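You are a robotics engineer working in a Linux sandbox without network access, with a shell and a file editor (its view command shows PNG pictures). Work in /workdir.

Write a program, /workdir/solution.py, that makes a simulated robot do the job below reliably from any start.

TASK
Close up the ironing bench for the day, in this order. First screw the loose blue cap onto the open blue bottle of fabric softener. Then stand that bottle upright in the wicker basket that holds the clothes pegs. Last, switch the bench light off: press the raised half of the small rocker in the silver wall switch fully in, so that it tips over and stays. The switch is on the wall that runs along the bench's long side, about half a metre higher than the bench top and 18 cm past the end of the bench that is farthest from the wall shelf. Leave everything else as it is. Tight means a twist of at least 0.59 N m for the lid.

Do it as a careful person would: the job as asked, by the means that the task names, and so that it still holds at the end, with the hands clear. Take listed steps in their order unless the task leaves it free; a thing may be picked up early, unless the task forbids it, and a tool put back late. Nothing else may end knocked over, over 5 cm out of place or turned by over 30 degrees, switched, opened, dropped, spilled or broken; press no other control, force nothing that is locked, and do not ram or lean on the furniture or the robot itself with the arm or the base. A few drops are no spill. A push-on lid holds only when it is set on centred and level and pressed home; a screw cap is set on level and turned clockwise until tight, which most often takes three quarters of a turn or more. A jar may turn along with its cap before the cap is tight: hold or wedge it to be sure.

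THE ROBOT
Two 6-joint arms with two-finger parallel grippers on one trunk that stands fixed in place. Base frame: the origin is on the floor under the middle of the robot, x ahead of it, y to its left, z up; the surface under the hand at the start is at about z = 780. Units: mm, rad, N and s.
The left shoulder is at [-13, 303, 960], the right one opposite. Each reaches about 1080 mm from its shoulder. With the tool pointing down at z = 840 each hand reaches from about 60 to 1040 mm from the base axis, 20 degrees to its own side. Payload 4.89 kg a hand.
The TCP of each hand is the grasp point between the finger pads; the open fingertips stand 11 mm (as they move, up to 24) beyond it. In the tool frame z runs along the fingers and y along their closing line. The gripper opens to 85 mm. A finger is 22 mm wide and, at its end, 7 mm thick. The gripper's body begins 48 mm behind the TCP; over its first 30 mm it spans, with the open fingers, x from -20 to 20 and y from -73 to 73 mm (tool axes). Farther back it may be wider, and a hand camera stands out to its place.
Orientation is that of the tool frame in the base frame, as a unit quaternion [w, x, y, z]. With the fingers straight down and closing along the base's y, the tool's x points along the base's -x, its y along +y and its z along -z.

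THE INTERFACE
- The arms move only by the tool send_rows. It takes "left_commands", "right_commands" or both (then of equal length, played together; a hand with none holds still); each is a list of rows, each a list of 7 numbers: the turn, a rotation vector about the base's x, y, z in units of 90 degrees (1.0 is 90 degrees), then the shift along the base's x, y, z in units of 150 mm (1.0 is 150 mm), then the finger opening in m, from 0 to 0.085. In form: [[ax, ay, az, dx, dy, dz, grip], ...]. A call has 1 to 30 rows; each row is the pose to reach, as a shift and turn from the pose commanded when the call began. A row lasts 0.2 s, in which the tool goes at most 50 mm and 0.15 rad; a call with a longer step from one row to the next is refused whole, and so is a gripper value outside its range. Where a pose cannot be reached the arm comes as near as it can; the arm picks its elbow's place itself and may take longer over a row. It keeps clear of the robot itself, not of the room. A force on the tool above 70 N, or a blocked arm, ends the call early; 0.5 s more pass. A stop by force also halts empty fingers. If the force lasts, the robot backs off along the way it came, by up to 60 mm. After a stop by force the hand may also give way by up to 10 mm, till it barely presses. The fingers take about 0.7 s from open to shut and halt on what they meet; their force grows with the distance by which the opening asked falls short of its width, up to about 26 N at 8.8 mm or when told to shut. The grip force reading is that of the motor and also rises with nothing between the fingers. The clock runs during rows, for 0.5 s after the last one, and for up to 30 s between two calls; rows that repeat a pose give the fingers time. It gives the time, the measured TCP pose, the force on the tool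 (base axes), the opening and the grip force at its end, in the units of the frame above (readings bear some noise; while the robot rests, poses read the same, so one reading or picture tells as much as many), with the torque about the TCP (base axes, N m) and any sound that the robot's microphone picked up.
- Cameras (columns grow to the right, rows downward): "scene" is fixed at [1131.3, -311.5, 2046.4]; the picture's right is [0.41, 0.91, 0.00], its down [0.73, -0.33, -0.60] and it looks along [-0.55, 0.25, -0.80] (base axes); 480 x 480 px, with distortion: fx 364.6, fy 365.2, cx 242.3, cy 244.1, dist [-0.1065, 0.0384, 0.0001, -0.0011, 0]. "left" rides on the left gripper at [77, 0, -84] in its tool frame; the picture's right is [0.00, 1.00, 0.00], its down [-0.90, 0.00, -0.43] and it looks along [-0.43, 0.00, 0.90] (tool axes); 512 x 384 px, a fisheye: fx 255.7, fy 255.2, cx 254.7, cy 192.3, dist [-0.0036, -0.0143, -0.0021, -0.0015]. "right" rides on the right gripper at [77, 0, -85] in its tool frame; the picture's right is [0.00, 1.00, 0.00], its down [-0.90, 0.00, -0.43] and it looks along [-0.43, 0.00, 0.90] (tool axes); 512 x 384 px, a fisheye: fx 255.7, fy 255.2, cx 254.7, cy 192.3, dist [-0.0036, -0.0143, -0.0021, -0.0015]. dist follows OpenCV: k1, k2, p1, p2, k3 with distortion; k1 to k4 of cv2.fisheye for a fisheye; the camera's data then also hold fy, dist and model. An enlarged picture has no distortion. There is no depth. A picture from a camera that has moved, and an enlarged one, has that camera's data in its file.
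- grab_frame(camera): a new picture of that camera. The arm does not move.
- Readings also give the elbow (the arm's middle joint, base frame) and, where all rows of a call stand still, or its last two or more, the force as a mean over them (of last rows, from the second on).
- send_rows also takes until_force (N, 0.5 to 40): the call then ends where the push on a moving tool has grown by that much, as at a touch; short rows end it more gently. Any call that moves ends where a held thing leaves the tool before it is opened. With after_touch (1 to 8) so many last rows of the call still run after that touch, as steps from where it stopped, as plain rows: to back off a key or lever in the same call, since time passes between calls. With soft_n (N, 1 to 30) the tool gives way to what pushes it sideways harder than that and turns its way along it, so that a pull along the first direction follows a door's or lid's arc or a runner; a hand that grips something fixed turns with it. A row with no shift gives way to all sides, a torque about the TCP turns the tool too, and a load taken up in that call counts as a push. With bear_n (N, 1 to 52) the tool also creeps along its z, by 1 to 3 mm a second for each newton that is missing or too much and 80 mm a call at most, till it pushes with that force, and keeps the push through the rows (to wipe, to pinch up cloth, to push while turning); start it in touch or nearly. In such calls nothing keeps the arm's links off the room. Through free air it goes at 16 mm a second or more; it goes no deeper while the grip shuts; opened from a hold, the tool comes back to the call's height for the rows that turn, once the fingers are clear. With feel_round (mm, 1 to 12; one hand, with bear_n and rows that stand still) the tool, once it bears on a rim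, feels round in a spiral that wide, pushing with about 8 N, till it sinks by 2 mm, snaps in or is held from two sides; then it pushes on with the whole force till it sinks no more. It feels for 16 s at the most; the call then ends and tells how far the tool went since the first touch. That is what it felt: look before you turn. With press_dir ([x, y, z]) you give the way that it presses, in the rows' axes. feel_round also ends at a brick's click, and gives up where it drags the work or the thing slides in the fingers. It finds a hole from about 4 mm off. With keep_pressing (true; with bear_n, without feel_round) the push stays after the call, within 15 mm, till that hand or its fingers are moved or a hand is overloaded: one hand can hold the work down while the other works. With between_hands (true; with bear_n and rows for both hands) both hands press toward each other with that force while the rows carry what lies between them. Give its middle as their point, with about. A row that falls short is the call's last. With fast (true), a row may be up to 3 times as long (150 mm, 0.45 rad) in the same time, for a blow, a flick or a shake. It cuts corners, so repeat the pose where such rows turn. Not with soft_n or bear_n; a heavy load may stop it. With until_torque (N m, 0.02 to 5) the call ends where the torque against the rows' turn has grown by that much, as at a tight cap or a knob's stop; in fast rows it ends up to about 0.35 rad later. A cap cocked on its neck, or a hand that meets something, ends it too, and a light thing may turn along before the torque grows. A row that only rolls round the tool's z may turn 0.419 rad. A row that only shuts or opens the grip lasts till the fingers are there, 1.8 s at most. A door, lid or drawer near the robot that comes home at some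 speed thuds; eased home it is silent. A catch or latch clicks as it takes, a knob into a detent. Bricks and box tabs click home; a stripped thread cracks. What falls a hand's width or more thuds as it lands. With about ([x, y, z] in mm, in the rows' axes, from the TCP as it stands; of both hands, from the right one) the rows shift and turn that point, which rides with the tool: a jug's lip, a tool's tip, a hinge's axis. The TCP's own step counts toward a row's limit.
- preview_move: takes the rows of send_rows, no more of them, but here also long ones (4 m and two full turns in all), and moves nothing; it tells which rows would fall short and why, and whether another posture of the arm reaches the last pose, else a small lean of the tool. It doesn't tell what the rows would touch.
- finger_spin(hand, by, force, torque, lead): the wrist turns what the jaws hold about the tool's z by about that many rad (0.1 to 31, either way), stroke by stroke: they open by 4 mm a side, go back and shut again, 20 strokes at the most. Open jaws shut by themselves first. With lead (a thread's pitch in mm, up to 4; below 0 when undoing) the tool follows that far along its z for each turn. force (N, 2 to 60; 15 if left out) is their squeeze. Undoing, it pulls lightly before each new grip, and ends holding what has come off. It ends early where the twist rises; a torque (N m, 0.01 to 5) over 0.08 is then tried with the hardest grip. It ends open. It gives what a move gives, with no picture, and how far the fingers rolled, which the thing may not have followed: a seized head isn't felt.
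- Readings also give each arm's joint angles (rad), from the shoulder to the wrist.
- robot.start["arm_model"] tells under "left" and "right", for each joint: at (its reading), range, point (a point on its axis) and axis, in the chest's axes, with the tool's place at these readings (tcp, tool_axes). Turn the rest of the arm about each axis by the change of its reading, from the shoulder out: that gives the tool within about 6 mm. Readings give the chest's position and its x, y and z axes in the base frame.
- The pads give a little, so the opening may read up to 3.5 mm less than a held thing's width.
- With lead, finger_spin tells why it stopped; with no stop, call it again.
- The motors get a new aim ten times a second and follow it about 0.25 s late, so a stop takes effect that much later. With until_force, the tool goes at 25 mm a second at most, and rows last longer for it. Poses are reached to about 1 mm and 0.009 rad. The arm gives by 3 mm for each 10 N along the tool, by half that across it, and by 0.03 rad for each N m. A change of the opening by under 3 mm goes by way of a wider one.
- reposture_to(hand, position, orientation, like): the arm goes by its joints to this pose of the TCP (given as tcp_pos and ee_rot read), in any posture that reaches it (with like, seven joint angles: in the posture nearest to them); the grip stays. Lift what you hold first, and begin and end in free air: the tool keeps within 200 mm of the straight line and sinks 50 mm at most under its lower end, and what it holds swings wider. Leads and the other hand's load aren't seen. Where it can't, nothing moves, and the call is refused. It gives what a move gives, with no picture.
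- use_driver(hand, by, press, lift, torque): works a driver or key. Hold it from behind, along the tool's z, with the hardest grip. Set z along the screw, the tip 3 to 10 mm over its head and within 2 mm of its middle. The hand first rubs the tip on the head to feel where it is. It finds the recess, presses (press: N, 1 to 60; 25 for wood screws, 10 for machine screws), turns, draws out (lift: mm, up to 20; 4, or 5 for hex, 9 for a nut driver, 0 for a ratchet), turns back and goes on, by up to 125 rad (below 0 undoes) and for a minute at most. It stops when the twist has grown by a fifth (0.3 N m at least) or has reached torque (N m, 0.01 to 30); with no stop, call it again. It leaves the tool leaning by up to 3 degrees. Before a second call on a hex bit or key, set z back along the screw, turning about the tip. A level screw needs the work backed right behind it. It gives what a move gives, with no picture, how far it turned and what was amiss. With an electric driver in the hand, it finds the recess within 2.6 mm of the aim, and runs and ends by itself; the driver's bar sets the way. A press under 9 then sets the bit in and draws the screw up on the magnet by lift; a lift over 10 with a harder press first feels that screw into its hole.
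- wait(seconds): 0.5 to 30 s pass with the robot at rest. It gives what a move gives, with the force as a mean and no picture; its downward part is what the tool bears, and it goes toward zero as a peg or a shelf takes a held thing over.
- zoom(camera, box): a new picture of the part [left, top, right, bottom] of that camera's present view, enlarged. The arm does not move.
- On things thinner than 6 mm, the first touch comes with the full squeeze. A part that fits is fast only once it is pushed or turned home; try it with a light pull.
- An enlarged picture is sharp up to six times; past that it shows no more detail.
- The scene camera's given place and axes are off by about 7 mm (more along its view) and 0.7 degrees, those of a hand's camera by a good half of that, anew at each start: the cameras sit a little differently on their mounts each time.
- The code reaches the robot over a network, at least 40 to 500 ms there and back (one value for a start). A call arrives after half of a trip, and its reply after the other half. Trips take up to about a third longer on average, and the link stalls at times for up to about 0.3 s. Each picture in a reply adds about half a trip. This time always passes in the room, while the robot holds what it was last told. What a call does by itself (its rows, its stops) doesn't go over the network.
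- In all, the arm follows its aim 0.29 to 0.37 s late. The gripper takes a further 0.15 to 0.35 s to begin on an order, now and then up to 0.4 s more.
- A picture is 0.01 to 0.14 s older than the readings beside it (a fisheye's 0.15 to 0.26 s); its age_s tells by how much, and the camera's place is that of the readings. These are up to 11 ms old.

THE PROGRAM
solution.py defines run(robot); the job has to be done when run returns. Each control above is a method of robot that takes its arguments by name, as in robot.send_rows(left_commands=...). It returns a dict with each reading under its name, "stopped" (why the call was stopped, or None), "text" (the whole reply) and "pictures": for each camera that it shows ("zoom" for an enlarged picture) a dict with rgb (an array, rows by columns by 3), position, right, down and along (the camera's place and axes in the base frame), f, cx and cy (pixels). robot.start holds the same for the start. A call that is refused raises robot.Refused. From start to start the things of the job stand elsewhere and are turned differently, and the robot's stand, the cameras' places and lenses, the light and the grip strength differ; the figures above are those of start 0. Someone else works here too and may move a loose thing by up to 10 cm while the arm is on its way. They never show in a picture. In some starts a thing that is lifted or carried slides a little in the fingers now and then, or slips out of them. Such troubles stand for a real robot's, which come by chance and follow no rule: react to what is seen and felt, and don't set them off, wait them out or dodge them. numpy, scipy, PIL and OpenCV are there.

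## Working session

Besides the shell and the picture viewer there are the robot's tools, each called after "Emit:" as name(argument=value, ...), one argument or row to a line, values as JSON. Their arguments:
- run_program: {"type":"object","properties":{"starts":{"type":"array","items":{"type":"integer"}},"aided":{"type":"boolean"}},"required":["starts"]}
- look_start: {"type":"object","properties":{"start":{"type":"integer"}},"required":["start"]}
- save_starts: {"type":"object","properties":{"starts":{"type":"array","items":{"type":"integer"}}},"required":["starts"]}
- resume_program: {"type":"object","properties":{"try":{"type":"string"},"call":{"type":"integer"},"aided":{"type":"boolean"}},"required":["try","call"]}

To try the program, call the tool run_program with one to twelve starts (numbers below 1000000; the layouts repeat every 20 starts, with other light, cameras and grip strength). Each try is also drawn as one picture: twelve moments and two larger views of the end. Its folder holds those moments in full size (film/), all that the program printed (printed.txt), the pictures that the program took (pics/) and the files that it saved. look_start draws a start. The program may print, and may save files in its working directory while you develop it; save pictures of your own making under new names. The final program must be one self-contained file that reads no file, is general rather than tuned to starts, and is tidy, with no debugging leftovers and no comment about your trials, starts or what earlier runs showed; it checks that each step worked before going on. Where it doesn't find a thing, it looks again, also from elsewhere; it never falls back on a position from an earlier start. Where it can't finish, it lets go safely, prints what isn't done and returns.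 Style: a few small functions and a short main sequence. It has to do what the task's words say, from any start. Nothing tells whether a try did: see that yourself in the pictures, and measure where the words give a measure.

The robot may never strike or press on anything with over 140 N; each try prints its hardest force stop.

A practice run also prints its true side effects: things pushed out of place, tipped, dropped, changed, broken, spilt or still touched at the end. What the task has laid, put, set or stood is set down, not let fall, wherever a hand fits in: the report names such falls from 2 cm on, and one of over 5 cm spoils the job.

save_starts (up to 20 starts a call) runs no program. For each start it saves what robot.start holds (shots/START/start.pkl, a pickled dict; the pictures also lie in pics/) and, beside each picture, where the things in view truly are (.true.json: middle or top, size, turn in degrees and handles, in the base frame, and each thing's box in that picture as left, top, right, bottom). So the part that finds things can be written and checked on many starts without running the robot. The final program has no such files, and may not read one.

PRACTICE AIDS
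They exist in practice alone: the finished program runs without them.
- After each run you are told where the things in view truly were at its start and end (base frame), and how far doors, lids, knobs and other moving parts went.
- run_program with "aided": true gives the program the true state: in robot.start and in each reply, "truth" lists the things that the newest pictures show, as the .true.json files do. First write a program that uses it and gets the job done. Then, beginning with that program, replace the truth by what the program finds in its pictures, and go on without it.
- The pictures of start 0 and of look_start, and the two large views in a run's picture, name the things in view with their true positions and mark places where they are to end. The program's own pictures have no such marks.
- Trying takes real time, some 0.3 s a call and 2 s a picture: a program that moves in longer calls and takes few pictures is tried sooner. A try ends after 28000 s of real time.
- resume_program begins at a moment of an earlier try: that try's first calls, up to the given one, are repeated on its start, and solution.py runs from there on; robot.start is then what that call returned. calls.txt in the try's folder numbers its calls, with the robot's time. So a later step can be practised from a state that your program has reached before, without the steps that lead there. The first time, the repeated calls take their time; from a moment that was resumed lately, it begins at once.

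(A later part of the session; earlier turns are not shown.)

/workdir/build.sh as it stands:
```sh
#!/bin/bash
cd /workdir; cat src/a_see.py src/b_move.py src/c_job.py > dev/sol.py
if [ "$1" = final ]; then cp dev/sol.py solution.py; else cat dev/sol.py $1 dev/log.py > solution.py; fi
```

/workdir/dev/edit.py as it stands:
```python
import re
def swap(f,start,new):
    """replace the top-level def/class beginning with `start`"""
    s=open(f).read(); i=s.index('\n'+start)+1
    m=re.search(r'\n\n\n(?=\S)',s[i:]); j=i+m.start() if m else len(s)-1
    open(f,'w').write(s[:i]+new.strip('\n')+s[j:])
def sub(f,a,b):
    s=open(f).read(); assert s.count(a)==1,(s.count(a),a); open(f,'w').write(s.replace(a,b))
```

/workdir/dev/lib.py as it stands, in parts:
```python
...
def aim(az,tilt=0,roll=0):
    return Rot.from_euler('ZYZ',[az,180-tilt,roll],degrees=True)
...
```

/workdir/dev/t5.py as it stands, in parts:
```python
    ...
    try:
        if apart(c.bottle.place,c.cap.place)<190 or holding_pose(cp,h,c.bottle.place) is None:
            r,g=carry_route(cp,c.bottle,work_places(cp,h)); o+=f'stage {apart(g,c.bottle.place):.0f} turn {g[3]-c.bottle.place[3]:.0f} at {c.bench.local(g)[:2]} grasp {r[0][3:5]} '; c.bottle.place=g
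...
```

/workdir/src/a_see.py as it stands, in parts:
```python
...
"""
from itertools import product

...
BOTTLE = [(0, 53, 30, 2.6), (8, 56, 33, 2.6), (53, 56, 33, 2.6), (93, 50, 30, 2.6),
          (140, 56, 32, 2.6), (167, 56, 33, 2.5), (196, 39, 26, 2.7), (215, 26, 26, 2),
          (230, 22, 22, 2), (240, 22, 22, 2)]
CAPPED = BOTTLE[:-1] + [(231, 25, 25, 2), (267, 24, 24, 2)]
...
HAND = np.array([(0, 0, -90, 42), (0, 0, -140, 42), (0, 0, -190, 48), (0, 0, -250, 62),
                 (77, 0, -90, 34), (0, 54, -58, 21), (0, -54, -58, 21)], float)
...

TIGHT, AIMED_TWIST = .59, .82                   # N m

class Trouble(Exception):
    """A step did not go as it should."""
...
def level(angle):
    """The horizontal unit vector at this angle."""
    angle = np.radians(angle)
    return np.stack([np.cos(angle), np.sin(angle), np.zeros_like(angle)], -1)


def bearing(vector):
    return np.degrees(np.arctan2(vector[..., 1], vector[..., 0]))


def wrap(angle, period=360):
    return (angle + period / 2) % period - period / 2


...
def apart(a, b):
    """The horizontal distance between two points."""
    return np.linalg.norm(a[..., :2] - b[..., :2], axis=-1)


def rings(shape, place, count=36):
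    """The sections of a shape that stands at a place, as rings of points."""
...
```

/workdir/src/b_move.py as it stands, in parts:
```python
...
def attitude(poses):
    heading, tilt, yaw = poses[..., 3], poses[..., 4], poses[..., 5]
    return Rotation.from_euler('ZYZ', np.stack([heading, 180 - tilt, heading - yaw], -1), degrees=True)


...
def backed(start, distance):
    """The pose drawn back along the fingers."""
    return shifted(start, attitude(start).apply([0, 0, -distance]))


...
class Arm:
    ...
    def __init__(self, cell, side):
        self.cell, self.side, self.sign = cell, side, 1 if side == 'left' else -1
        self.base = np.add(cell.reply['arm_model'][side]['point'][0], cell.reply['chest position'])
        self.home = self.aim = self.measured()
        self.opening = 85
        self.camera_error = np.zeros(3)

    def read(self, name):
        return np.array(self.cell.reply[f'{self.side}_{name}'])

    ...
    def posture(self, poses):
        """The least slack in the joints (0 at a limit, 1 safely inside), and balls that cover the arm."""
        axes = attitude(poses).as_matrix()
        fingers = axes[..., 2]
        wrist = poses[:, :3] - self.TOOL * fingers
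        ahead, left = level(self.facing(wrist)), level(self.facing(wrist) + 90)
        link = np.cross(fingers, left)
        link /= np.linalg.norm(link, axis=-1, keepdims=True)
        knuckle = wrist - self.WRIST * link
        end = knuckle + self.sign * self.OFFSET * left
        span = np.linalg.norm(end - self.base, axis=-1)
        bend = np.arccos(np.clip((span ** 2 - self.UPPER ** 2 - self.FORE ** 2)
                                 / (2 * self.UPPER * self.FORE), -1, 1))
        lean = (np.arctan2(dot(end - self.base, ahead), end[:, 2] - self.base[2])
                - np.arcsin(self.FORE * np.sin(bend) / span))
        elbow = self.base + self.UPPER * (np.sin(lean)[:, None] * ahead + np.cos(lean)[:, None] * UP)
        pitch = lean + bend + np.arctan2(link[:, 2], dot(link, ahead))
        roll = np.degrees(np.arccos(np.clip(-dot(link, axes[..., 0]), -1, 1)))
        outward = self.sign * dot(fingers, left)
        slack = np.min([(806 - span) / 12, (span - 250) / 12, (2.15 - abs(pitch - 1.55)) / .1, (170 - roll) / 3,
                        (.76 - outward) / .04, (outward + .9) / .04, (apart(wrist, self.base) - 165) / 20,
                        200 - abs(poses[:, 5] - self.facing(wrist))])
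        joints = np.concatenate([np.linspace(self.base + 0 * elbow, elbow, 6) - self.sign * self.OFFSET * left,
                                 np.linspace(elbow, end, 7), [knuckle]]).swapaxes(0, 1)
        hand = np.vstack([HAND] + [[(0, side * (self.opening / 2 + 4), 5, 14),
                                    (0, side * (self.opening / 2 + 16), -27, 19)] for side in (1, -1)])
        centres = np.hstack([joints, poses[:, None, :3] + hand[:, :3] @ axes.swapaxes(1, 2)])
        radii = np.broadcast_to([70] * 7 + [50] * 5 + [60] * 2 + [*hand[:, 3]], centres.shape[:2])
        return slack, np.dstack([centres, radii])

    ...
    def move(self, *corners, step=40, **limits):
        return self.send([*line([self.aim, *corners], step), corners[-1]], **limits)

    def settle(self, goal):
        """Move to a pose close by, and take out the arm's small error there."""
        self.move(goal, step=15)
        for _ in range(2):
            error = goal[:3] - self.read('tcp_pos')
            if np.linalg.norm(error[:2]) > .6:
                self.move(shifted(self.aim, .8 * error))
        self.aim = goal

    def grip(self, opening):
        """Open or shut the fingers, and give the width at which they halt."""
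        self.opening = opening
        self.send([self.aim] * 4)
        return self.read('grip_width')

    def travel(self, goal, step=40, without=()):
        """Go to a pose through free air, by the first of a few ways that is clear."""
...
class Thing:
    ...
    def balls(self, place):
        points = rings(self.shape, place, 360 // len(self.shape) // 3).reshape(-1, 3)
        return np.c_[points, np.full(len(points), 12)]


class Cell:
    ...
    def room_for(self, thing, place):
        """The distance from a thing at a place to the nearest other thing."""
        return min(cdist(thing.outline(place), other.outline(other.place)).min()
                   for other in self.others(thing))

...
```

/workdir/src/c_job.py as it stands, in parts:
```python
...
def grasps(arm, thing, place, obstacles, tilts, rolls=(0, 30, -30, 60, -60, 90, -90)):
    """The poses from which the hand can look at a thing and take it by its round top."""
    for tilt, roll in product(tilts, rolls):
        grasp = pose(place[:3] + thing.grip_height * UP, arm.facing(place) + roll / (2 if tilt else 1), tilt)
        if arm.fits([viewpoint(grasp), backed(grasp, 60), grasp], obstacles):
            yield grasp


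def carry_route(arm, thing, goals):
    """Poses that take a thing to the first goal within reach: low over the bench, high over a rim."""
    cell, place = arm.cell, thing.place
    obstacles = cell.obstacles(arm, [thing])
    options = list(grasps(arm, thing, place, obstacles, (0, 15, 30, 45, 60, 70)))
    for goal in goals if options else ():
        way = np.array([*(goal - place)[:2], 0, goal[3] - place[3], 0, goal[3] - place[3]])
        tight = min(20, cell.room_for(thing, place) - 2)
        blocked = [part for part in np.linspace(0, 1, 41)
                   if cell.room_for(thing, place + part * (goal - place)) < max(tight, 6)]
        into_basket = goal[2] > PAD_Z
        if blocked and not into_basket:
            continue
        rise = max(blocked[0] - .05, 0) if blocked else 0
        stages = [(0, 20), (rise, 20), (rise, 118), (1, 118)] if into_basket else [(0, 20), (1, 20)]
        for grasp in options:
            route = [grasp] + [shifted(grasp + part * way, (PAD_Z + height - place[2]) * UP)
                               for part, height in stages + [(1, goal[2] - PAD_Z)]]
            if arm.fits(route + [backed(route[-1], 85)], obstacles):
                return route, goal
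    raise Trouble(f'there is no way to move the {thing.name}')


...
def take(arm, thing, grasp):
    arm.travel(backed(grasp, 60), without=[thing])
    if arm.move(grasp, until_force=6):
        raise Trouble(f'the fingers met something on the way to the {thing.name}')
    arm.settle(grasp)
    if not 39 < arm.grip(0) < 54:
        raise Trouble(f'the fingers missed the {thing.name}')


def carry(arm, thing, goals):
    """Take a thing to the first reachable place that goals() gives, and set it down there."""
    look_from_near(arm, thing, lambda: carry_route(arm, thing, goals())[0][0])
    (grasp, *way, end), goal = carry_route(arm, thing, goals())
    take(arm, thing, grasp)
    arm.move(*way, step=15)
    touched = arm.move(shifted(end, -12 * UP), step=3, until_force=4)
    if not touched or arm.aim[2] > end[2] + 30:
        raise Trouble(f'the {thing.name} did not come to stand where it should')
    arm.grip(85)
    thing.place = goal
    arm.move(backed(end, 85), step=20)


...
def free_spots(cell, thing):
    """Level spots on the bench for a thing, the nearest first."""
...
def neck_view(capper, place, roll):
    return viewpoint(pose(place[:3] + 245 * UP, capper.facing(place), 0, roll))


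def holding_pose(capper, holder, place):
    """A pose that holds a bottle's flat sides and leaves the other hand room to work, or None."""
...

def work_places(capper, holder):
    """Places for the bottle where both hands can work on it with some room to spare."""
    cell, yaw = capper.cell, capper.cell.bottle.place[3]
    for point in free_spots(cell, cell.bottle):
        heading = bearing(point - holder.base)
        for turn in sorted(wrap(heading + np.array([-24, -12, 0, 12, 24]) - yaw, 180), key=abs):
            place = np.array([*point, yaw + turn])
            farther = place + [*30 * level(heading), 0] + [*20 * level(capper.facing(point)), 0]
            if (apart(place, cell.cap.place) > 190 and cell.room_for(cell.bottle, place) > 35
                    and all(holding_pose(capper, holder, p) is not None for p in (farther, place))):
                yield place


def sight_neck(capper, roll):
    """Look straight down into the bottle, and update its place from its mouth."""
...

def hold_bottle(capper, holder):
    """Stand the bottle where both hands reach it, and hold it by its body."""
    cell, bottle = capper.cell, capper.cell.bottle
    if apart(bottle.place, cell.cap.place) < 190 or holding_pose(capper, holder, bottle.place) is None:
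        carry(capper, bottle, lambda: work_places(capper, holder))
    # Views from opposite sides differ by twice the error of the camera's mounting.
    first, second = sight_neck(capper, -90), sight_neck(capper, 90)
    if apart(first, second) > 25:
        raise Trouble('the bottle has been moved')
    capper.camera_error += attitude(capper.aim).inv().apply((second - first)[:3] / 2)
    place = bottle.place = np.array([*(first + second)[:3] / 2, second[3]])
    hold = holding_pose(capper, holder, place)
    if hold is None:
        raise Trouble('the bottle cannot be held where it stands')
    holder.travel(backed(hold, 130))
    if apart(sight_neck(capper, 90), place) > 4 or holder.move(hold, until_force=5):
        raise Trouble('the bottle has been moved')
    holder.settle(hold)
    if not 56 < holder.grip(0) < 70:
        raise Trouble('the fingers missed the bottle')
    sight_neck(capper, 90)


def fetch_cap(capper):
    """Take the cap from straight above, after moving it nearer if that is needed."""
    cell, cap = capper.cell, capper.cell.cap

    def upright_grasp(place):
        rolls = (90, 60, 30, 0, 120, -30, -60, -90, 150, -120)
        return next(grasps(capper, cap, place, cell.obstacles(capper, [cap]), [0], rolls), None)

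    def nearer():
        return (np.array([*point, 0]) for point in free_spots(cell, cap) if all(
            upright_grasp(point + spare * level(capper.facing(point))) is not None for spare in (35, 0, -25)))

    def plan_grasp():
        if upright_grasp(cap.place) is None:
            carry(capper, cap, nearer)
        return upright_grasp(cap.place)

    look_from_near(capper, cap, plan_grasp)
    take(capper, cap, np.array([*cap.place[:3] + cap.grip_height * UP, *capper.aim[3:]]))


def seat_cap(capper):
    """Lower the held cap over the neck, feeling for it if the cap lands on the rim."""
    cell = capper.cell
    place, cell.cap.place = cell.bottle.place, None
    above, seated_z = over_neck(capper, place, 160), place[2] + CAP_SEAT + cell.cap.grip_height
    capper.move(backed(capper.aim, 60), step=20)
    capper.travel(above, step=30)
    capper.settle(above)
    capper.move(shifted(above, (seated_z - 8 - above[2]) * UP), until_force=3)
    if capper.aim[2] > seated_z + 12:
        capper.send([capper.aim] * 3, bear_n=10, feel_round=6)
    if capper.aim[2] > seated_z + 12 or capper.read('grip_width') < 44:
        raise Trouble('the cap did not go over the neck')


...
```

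View /workdir/runs/011_start13/film.png

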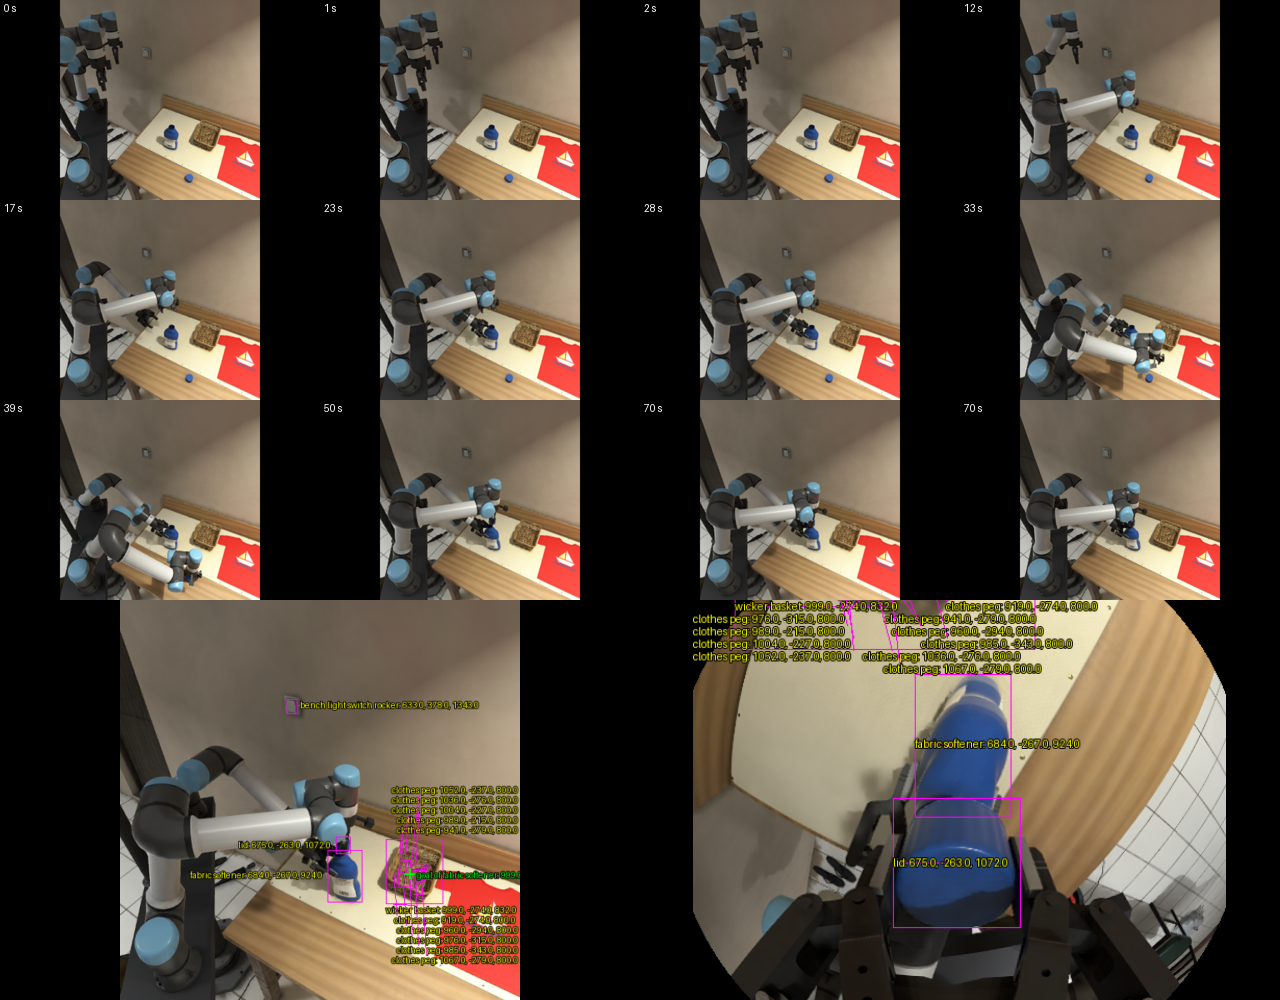

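```bash
cd /workdir && cat > /tmp/e.py <<'E'
import sys; sys.path.insert(0,'dev')
from edit import *
f='src/b_move.py'
sub(f,'''        self.opening = 85
''','''        self.opening, self.load = 85, None
''')
sub(f,'''(0, side * (self.opening / 2 + 4), 5, 14),
                                    (0, side * (self.opening / 2 + 16), -27, 19)] for side in (1, -1)])''',
'''(0, side * (half + 4), 5, 14), (0, side * (half + 16), -27, 19)]
                                   for side in (1, -1)])''')
sub(f,'''        hand = np.vstack([HAND]''','''        half = 25 if self.load else self.opening / 2
        hand = np.vstack([HAND]''')
s=open(f).read(); i=s.index('    def settle'); j=s.index('    def grip'); open(f,'w').write(s[:i]+s[j:])
sub(f,'''        points = rings(self.shape, place, 360 // len(self.shape) // 3).reshape(-1, 3)
''','''        solid = CAPPED if self.shape is BOTTLE else self.shape
        points = rings(solid, place, 120 // len(solid)).reshape(-1, 3)
''')
f='src/c_job.py'
sub(f,'''    arm.settle(grasp)
''','')
sub(f,'''        raise Trouble(f'the fingers missed the {thing.name}')
''','''        raise Trouble(f'the fingers missed the {thing.name}')
    arm.load = thing
''')
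sub(f,'''    thing.place = goal
''','''    thing.place, arm.load = goal, None
''')
swap(f,'def work_places','''
def suits(capper, holder, place):
    """Whether a bottle at a place can be held and capped, and leaves the way to the cap free."""
    cell, cap = capper.cell, capper.cell.cap
    if apart(place, cap.place) < 150 or holding_pose(capper, holder, place) is None:
        return False
    others = cell.obstacles(capper, [cap, cell.bottle])
    tilts = [grasp[4] for grasp in islice(grasps(capper, cap, cap.place, others, TILTS), 1)]
    obstacles = np.vstack([others, cell.bottle.balls(place) + [0, 0, 0, 15]])
    return next(grasps(capper, cap, cap.place, obstacles, tilts), None) is not None


def work_places(capper, holder):
    """Places for the bottle that suit, with some room to spare."""
    cell, yaw = capper.cell, capper.cell.bottle.place[3]
    for point in free_spots(cell, cell.bottle):
        heading = bearing(point - holder.base)
        for turn in sorted(wrap(heading + np.array([-24, -12, 0, 12, 24]) - yaw, 180), key=abs):
            place = np.array([*point, yaw + turn])
            around = [place + [*15 * level(heading + side), 0] for side in (0, 90, -90, 180)]
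            if cell.room_for(cell.bottle, place) > 35 and all(suits(capper, holder, p) for p in around):
                yield place
''')
swap(f,'def hold_bottle','''
def ready_bottle(capper, holder):
    """Stand the bottle where both hands can work on it, and measure its place."""
    bottle = capper.cell.bottle
    if not suits(capper, holder, bottle.place):
        carry(capper, bottle, lambda: work_places(capper, holder))
    # Views from opposite sides differ by twice the error of the camera's mounting.
    first, second = sight_neck(capper, -90), sight_neck(capper, 90)
    if apart(first, second) > 25:
        raise Trouble('the bottle has been moved')
    capper.camera_error += attitude(capper.aim).inv().apply((second - first)[:3] / 2)
    bottle.place = np.array([*(first + second)[:3] / 2, second[3]])


def hold_bottle(capper, holder):
    """Hold the bottle by its flat sides, so that it cannot turn with the cap."""
    place = capper.cell.bottle.place
    hold = holding_pose(capper, holder, place)
    if hold is None:
        raise Trouble('the bottle cannot be held where it stands')
    capper.travel(neck_view(capper, place, 90))
    holder.travel(backed(hold, 130))
    if apart(sight_neck(capper, 90), place) > 4 or holder.move(hold, until_force=5):
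        raise Trouble('the bottle has been moved')
    if not 56 < holder.grip(0) < 70:
        raise Trouble('the fingers missed the bottle')
    sight_neck(capper, 90)
''')
sub(f,'''*capper.aim[3:]]))
''','''*capper.aim[3:]]))
    capper.move(backed(capper.aim, 60), step=20)
    cap.place = None
''')
sub(f,'''    place, cell.cap.place = cell.bottle.place, None
''','''    place = cell.bottle.place
''')
sub(f,'''    capper.move(backed(capper.aim, 60), step=20)
    capper.travel(above, step=30)
    capper.settle(above)
''','''    capper.move(above, step=15)
''')
sub(f,'''    hold_bottle(capper, holder)
    fetch_cap(capper)
''','''    ready_bottle(capper, holder)
    fetch_cap(capper)
    hold_bottle(capper, holder)
''')
sub(f,'''    arm.grip(85)
    arm.move(backed(arm.aim, 130''','''    arm.grip(85)
    arm.load = None
    arm.move(backed(arm.aim, 130''')
sub(f,'(0, 15, 30, 45, 60, 70)','TILTS')
sub('src/a_see.py','import product','import islice, product')
sub('src/a_see.py','TIGHT, AIMED','TILTS = 0, 15, 30, 45, 60, 70\nTIGHT, AIMED')
sub('dev/t5.py','apart(c.bottle.place,c.cap.place)<190 or holding_pose(cp,h,c.bottle.place) is None','not suits(cp,h,c.bottle.place)')
E
python /tmp/e.py; ./build.sh; cd dev; python t5.py
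```

```text
0 right stage 356 turn 33 at [404. 606.] grasp [-75.   0.] hold [-84.  60.] 1.7s basket [-7.  0.]
1 right hold [-74.  60.] 0.0s basket [-7. 15.]
2 right stage 98 turn -5 at [614. 458.] grasp [-45.   0.] hold [-74.  60.] 0.1s basket [-8. 15.]
3 right stage 43 turn -36 at [644. 398.] grasp [51.  0.] hold [-46.  60.] 0.1s basket [-6. 60.]
4 right stage 19 turn 54 at [584. 428.] grasp [-6.  0.] hold [-72.  60.] 0.1s basket [-4. 30.]
5 right stage 146 turn -52 at [614. 458.] grasp [-105.    0.] hold [-26.  60.] 0.1s basket [-8. 15.]
6 right hold [-84.  60.] 0.0s basket [-0. 30.]
7 left stage 170 turn 31 at [374. 428.] grasp [1. 0.] hold [34. 60.] 1.4s basket [0. 0.]
8 right hold [-68.  60.] 0.0s basket [-10.  60.]
9 right stage 12 turn -32 at [524. 458.] grasp [-5.  0.] hold [-26.  60.] 0.1s basket [ 9. 30.]
10 left stage 277 turn -23 at [494. 606.] grasp [-6. 15.] hold [62. 60.] 1.0s basket [-20.  15.]
11 right stage 54 turn -6 at [584. 428.] grasp [-70.   0.] hold [-48.  60.] 0.1s basket [ 8. 45.]
12 left stage 287 turn 60 at [494. 606.] grasp [-6. 15.] hold [14. 60.] 1.5s basket [-20.   0.]
13 right hold [-37.  60.] 0.0s basket [ 2. 45.]
14 right hold [ 5. 50.] 0.0s basket [-5. 15.]
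15 right stage 140 turn 52 at [614. 458.] grasp [-105.    0.] hold [-73.  60.] 0.1s basket [-8. 30.]
16 right stage 5 turn 65 at [494. 398.] grasp [2. 0.] hold [-70.  60.] 0.1s basket [ 3. 30.]
17 right hold [-43.  60.] 0.0s basket [13. 15.]
18 right stage 42 turn -43 at [614. 458.] grasp [21.  0.] hold [-26.  60.] 0.1s basket [ 7. 30.]
19 left stage 274 turn 53 at [494. 606.] grasp [-6. 15.] hold [14. 60.] 0.8s basket [-20.   0.]
```

Emit:
run_program(
  starts=[13,7,10,0],
  aided=true,
)

```text
start 13: the program ran to its end; ended at 154 s after 90 calls; force stops 0; side effects: none; picture: runs/012_start13/film.png
truly, at the start (base frame, mm): fabric softener middle [680.0, -260.0, 918.0], turned 143.0 degrees; wicker basket middle [999.0, -274.0, 832.0], turned -135.0 degrees; bench light switch rocker middle [633.0, 378.0, 1343.0], turned to 7.0 degrees (shut -7.0, open 7.0)
truly, at the end (base frame, mm): fabric softener middle [997.0, -281.0, 936.0], turned 171.0 degrees; wicker basket middle [999.0, -274.0, 832.0], turned -135.0 degrees; bench light switch rocker middle [633.0, 378.0, 1343.0], turned to -7.0 degrees (shut -7.0, open 7.0)
truly, parts that move: bench light switch rocker turns from -7 (shut) to 7 (open) degrees: 7 at the start, -7 to 7 on the way, -7 at the end
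TRUE lid [995.0, -280.0, 1054.0] -92.0 0
67 118.9 stand_in_basket>carry>grip r [995.3, -280.1, 1055.8] F [0.8, 0.6, 0.2] T [-0.03, -0.04, -0.03] w 84.5 0.0 q6 -30
      TRUE fabric softener [997.0, -281.0, 936.0] 171.0 0
      TRUE lid [997.0, -281.0, 1053.0] -92.0 0
68 120.8 stand_in_basket>carry>move r [943.9, -311.6, 1116.7] F [0.2, 0.4, 0.2] T [0.02, -0.01, -0.04] w 84.5 0.0 q6 -32
69 stand_in_basket>close_up>zoom zoom {'camera': 'right', 'box': [107, 0, 390, 233]}
       match_shape 0.70 [ 996.9 -282.4  805.   173.5] 0.1s
The bottle stands in the basket.
71 125.5 stand_in_basket>travel>move r [305.6, -238.6, 1426.2] F [-0.6, 0.0, 0.3] T [0.0, 0.01, 0.02] w 84.5 0.1 q6 10
72 128.0 switch_light_off>grip l [378.8, 74.9, 1426.5] F [0.9, 0.1, 0.2] T [-0.04, 0.02, 0.04] w 0.0 24.1 q6 31
74 131.2 switch_light_off>sight_switch>travel>move l [558.2, 226.3, 1348.6] F [0.0, 0.6, 0.2] T [0.04, -0.03, 0.02] w 0.0 23.8 q6 19
75 switch_light_off>sight_switch>close_up>zoom zoom {'camera': 'left', 'box': [310, 105, 452, 301]}
77 134.2 switch_light_off>sight_switch>travel>move l [470.0, 377.8, 1367.5] F [-0.6, -0.6, 0.2] T [0.04, 0.01, -0.01] w 0.0 24.5 q6 47
78 switch_light_off>sight_switch>close_up>zoom zoom {'camera': 'left', 'box': [58, 114, 205, 312]}
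       match_switch [ 642.4  382.6 1345. ] 1 197.39 1.3s
80 137.8 switch_light_off>travel>move l [598.3, 338.5, 1360.5] F [0.4, 0.4, 0.1] T [0.0, 0.0, 0.0] w 0.0 24.3 q6 50
81 141.1 switch_light_off>move l [616.5, 357.2, 1361.5] F [-0.5, -1.1, -0.6] T [0.02, -0.01, -0.02] w 0.0 24.5 q6 48 heard: click stopped in row 14 (left hand): the force on the tool changed by as much as was asked; the commanded pose now lies on the row's line, as far along as t
82 142.4 switch_light_off>move l [599.6, 339.4, 1361.5] F [-0.9, -0.5, 0.2] T [0.0, 0.01, -0.02] w 0.0 24.3 q6 50
84 145.5 switch_light_off>sight_switch>travel>move l [559.3, 225.5, 1349.8] F [0.5, 0.3, -0.1] T [0.01, 0.0, -0.03] w 0.0 24.5 q6 19
85 switch_light_off>sight_switch>close_up>zoom zoom {'camera': 'left', 'box': [310, 105, 451, 299]}
87 148.5 switch_light_off>sight_switch>travel>move l [469.8, 378.7, 1367.2] F [0.1, 0.0, -0.3] T [0.04, 0.0, -0.02] w 0.0 24.2 q6 47
88 switch_light_off>sight_switch>close_up>zoom zoom {'camera': 'left', 'box': [56, 113, 204, 312]}
       match_switch [ 644.4  385.9 1345.9] -1 165.83 1.2s
The light is switched off.
90 153.6 switch_light_off>travel>move l [381.6, 74.6, 1426.9] F [-0.9, 0.0, -0.2] T [0.0, 0.0, 0.01] w 0.0 23.7 q6 31

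start 7: the program ran to its end; ended at 182 s after 101 calls; force stops 0; side effects: none; picture: runs/012_start7/film.png
truly, at the start (base frame, mm): fabric softener middle [674.0, 299.0, 918.0], turned -177.0 degrees; wicker basket middle [638.0, 524.0, 832.0], turned 115.0 degrees; bench light switch rocker middle [130.0, 715.0, 1343.0], turned to 7.0 degrees (shut -7.0, open 7.0)
truly, at the end (base frame, mm): fabric softener middle [640.0, 529.0, 936.0], turned 169.0 degrees; wicker basket middle [638.0, 524.0, 832.0], turned 115.0 degrees; bench light switch rocker middle [130.0, 715.0, 1343.0], turned to -7.0 degrees (shut -7.0, open 7.0)
truly, parts that move: bench light switch rocker turns from -7 (shut) to 7 (open) degrees: 7 at the start, -7 to 7 on the way, -7 at the end
1.0, 528.0, 1054.0] -137.0 0
78 142.4 stand_in_basket>carry>grip l [641.1, 528.0, 1055.9] F [0.7, -0.7, 0.6] T [0.03, 0.02, 0.01] w 85.1 0.1 q6 -72
      TRUE fabric softener [640.0, 529.0, 936.0] 169.0 0
      TRUE lid [640.0, 529.0, 1054.0] -137.0 0
79 144.4 stand_in_basket>carry>move l [640.8, 526.7, 1140.7] F [0.4, -0.2, -0.3] T [0.0, 0.01, -0.03] w 85.1 0.1 q6 -72
80 stand_in_basket>close_up>zoom zoom {'camera': 'left', 'box': [114, 40, 383, 295]}
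       match_shape 0.78 [641.6 527.3 805.  167. ] 0.1s
The bottle stands in the basket.
82 148.4 stand_in_basket>travel>move l [294.3, 371.3, 1429.6] F [1.1, -0.2, -0.5] T [-0.02, -0.02, -0.02] w 85.1 0.1 q6 -22
83 150.8 switch_light_off>grip l [294.2, 371.2, 1429.7] F [-1.3, 0.2, 1.4] T [0.0, 0.01, -0.01] w 0.2 31.0 q6 -22
85 157.1 switch_light_off>sight_switch>travel>move l [139.7, 563.1, 1384.2] F [-0.4, -0.3, -0.5] T [0.01, -0.02, 0.0] w 0.2 30.9 q6 91
86 switch_light_off>sight_switch>close_up>zoom zoom {'camera': 'left', 'box': [28, 93, 187, 311]}
88 160.2 switch_light_off>sight_switch>travel>move l [290.8, 668.9, 1375.3] F [-0.1, -0.1, -0.8] T [-0.03, -0.01, -0.01] w 0.2 30.7 q6 58
89 switch_light_off>sight_switch>close_up>zoom zoom {'camera': 'left', 'box': [311, 101, 433, 320]}
       match_switch [ 133.2  714.3 1348.1] 1 191.38 1.1s
91 163.7 switch_light_off>travel>move l [141.8, 654.8, 1372.5] F [0.0, 0.5, -0.9] T [0.0, -0.02, 0.01] w 0.2 30.5 q6 47
92 168.1 switch_light_off>move l [141.7, 692.4, 1372.6] F [0.6, -4.8, -0.4] T [-0.07, 0.04, 0.0] w 0.2 30.4 q6 42 heard: click stopped in row 19 (left hand): the force on the tool changed by as much as was asked; the commanded pose now lies on the row's line, as far along as t
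93 169.7 switch_light_off>move l [140.8, 655.8, 1372.3] F [-0.3, -0.5, -0.7] T [0.0, -0.02, -0.01] w 0.2 30.7 q6 46
95 172.0 switch_light_off>sight_switch>travel>move l [138.5, 565.7, 1383.9] F [0.0, -0.3, 0.3] T [0.01, -0.01, -0.03] w 0.2 30.4 q6 90
96 switch_light_off>sight_switch>close_up>zoom zoom {'camera': 'left', 'box': [28, 91, 189, 311]}
98 175.3 switch_light_off>sight_switch>travel>move l [288.7, 671.4, 1374.6] F [-0.5, -0.7, 0.3] T [0.01, 0.01, 0.02] w 0.2 30.9 q6 56
99 switch_light_off>sight_switch>close_up>zoom zoom {'camera': 'left', 'box': [312, 100, 435, 322]}
       match_switch [ 133.3  714.1 1347.8] -1 181.09 1.1s
The light is switched off.
101 182.3 switch_light_off>travel>move l [295.8, 371.0, 1425.3] F [-0.3, -0.7, 0.2] T [0.0, -0.03, 0.01] w 0.2 30.8 q6 -22

start 10: the program ran to its end; ended at 213 s after 116 calls; force stops 0; side effects: none; picture: runs/012_start10/film.png
truly, at the start (base frame, mm): fabric softener middle [919.0, 189.0, 918.0], turned -95.0 degrees; wicker basket middle [839.0, 415.0, 832.0], turned -165.0 degrees; bench light switch rocker middle [180.0, 665.0, 1343.0], turned to 7.0 degrees (shut -7.0, open 7.0)
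truly, at the end (base frame, mm): fabric softener middle [838.0, 414.0, 936.0], turned -105.0 degrees; wicker basket middle [839.0, 415.0, 832.0], turned -165.0 degrees; bench light switch rocker middle [180.0, 665.0, 1343.0], turned to -7.0 degrees (shut -7.0, open 7.0)
truly, parts that move: bench light switch rocker turns from -7 (shut) to 7 (open) degrees: 7 at the start, -7 to 7 on the way, -7 at the end
0
92 165.6 stand_in_basket>carry>move l [820.4, 413.2, 1137.5] F [-1.3, 1.1, -0.1] T [0.03, 0.04, 0.0] w 85.2 0.0 q6 -17
93 stand_in_basket>close_up>zoom zoom {'camera': 'left', 'box': [115, 26, 394, 277]}
       match_shape 0.73 [842.2 411.5 805.   69.5] 0.1s
The bottle stands in the basket.
95 169.9 stand_in_basket>travel>move l [290.5, 373.5, 1427.6] F [-0.3, 0.2, 0.7] T [-0.01, 0.0, 0.02] w 85.2 0.0 q6 -24
96 172.2 switch_light_off>grip l [290.8, 373.7, 1427.5] F [-0.2, -0.9, 0.4] T [-0.03, -0.01, -0.01] w 0.0 23.2 q6 -24
98 178.2 switch_light_off>sight_switch>travel>move l [168.6, 509.3, 1375.7] F [0.0, 0.9, 0.5] T [-0.01, -0.02, 0.01] w 0.0 23.4 q6 119
99 switch_light_off>sight_switch>close_up>zoom zoom {'camera': 'left', 'box': [37, 95, 193, 308]}
101 180.6 switch_light_off>sight_switch>travel>move l [222.1, 506.4, 1331.1] F [1.3, -0.4, -0.2] T [0.02, -0.01, 0.0] w 0.0 23.1 q6 161
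102 switch_light_off>sight_switch>close_up>zoom zoom {'camera': 'left', 'box': [53, 95, 180, 322]}
       match_switch [ 180.3  668.6 1343.9] 1 266.86 1.1s
104 188.6 switch_light_off>travel>move l [287.4, 378.3, 1423.4] F [-0.8, 0.0, -0.1] T [0.03, -0.01, 0.01] w 0.0 23.5 q6 -18
105 194.1 switch_light_off>travel>move l [184.8, 609.4, 1370.8] F [-0.7, 0.0, 0.0] T [0.01, 0.01, 0.02] w 0.0 23.2 q6 54
106 198.1 switch_light_off>move l [184.5, 641.6, 1371.4] F [-0.8, -4.3, -0.9] T [-0.06, -0.01, 0.04] w 0.0 23.0 q6 46 heard: click stopped in row 17 (left hand): the force on the tool changed by as much as was asked; the commanded pose now lies on the row's line, as far along as t
107 199.5 switch_light_off>move l [185.4, 610.2, 1369.3] F [-0.2, -0.6, -1.6] T [0.03, 0.04, 0.01] w 0.0 23.2 q6 54
109 201.7 switch_light_off>sight_switch>travel>move l [168.7, 510.0, 1375.6] F [-0.3, -0.4, 0.8] T [0.03, 0.02, 0.02] w 0.0 23.5 q6 119
110 switch_light_off>sight_switch>close_up>zoom zoom {'camera': 'left', 'box': [37, 94, 194, 307]}
112 204.1 switch_light_off>sight_switch>travel>move l [220.9, 508.2, 1329.5] F [0.4, -0.1, -0.2] T [-0.03, -0.03, -0.03] w 0.0 22.9 q6 161
113 switch_light_off>sight_switch>close_up>zoom zoom {'camera': 'left', 'box': [52, 94, 180, 323]}
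       match_switch [ 180.1  667.9 1343.3] -1 251.83 1.2s
The light is switched off.
115 212.2 switch_light_off>travel>move l [288.5, 381.2, 1422.6] F [-0.2, 0.5, 0.2] T [0.03, -0.01, 0.03] w 0.0 23.7 q6 -19
116 213.2 switch_light_off>travel>move l [289.9, 376.0, 1424.5] F [0.4, 0.2, 0.9] T [0.01, 0.0, 0.0] w 0.0 23.4 q6 -24

start 0: the program crashed; ended at 173 s after 92 calls; force stops 0; side effects: none; picture: runs/012_start0/film.png
truly, at the start (base frame, mm): fabric softener middle [815.0, -483.0, 918.0], turned 63.0 degrees; wicker basket middle [793.0, -203.0, 832.0], turned -140.0 degrees; bench light switch rocker middle [633.0, 378.0, 1343.0], turned to 7.0 degrees (shut -7.0, open 7.0)
truly, at the end (base frame, mm): fabric softener middle [789.0, -207.0, 936.0], turned 91.0 degrees; wicker basket middle [793.0, -203.0, 832.0], turned -140.0 degrees; bench light switch rocker middle [633.0, 378.0, 1343.0], turned to 7.0 degrees (shut -7.0, open 7.0)
truly, parts that move: bench light switch rocker turns from -7 (shut) to 7 (open) degrees: 7 at the start, 7 to 7 on the way, 7 at the end
1, -6.6] T [-0.02, 0.04, 0.04] w 49.1 24.5 q6 19
      TRUE fabric softener [790.0, -207.0, 947.0] 91.0 0
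      TRUE lid [791.0, -207.0, 1064.0] -139.0 0
80 155.8 stand_in_basket>carry>move r [791.5, -207.3, 1056.5] F [-0.6, 0.1, -5.4] T [0.0, 0.0, -0.01] w 49.1 24.0 q6 19 stopped in row 6 (right hand): the force on the tool changed by as much as was asked; the commanded pose now lies on the row's line, as far along as t
      TRUE fabric softener [790.0, -207.0, 937.0] 91.0 0
      TRUE lid [791.0, -207.0, 1054.0] -139.0 0
81 157.9 stand_in_basket>carry>grip r [790.4, -206.9, 1056.3] F [-0.2, 0.5, 0.7] T [0.02, -0.04, 0.01] w 85.3 0.1 q6 19
      TRUE fabric softener [789.0, -207.0, 936.0] 91.0 0
      TRUE lid [789.0, -207.0, 1054.0] -139.0 0
82 159.7 stand_in_basket>carry>move r [791.1, -206.2, 1141.3] F [0.7, -0.2, 0.0] T [0.0, 0.0, 0.02] w 85.3 0.1 q6 20
83 stand_in_basket>close_up>zoom zoom {'camera': 'right', 'box': [121, 48, 393, 293]}
       match_shape 0.80 [ 789.8 -208.3  805.    91. ] 0.1s
The bottle stands in the basket.
85 163.8 stand_in_basket>travel>move r [316.6, -221.5, 1424.9] F [0.8, -0.1, -1.1] T [0.02, 0.01, 0.0] w 85.3 0.1 q6 13
86 166.3 switch_light_off>grip l [382.1, 61.6, 1426.6] F [-0.2, 0.2, -0.5] T [0.01, -0.01, -0.02] w 0.1 13.9 q6 31
88 169.4 switch_light_off>sight_switch>travel>move l [554.0, 230.6, 1350.0] F [0.4, -0.3, 1.1] T [0.01, 0.0, 0.0] w 0.1 13.8 q6 18
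89 switch_light_off>sight_switch>close_up>zoom zoom {'camera': 'left', 'box': [308, 102, 453, 299]}
91 172.5 switch_light_off>sight_switch>travel>move l [462.9, 380.0, 1365.8] F [-0.1, 0.7, -0.8] T [0.01, -0.03, 0.0] w 0.1 14.2 q6 47
92 switch_light_off>sight_switch>close_up>zoom zoom {'camera': 'left', 'box': [60, 116, 203, 314]}
       match_switch [ 638.8  385.8 1339.9] 1 179.02 1.1s
Traceback (most recent call last):
  File "solution.py", line 920, in run
    def run(robot): _run(_Proxy(robot))
                    ~~~~^^^^^^^^^^^^^^^
  File "solution.py", line 886, in run
    step(cell)
    ~~~~^^^^^^
  File "solution.py", line 862, in switch_light_off
    touch = pressing_pose(arm, middle + raised * 17 * UP)
  File "solution.py", line 822, in pressing_pose
    raise Trouble('the switch is out of reach')
<run_path>.Trouble: the switch is out of reach
```

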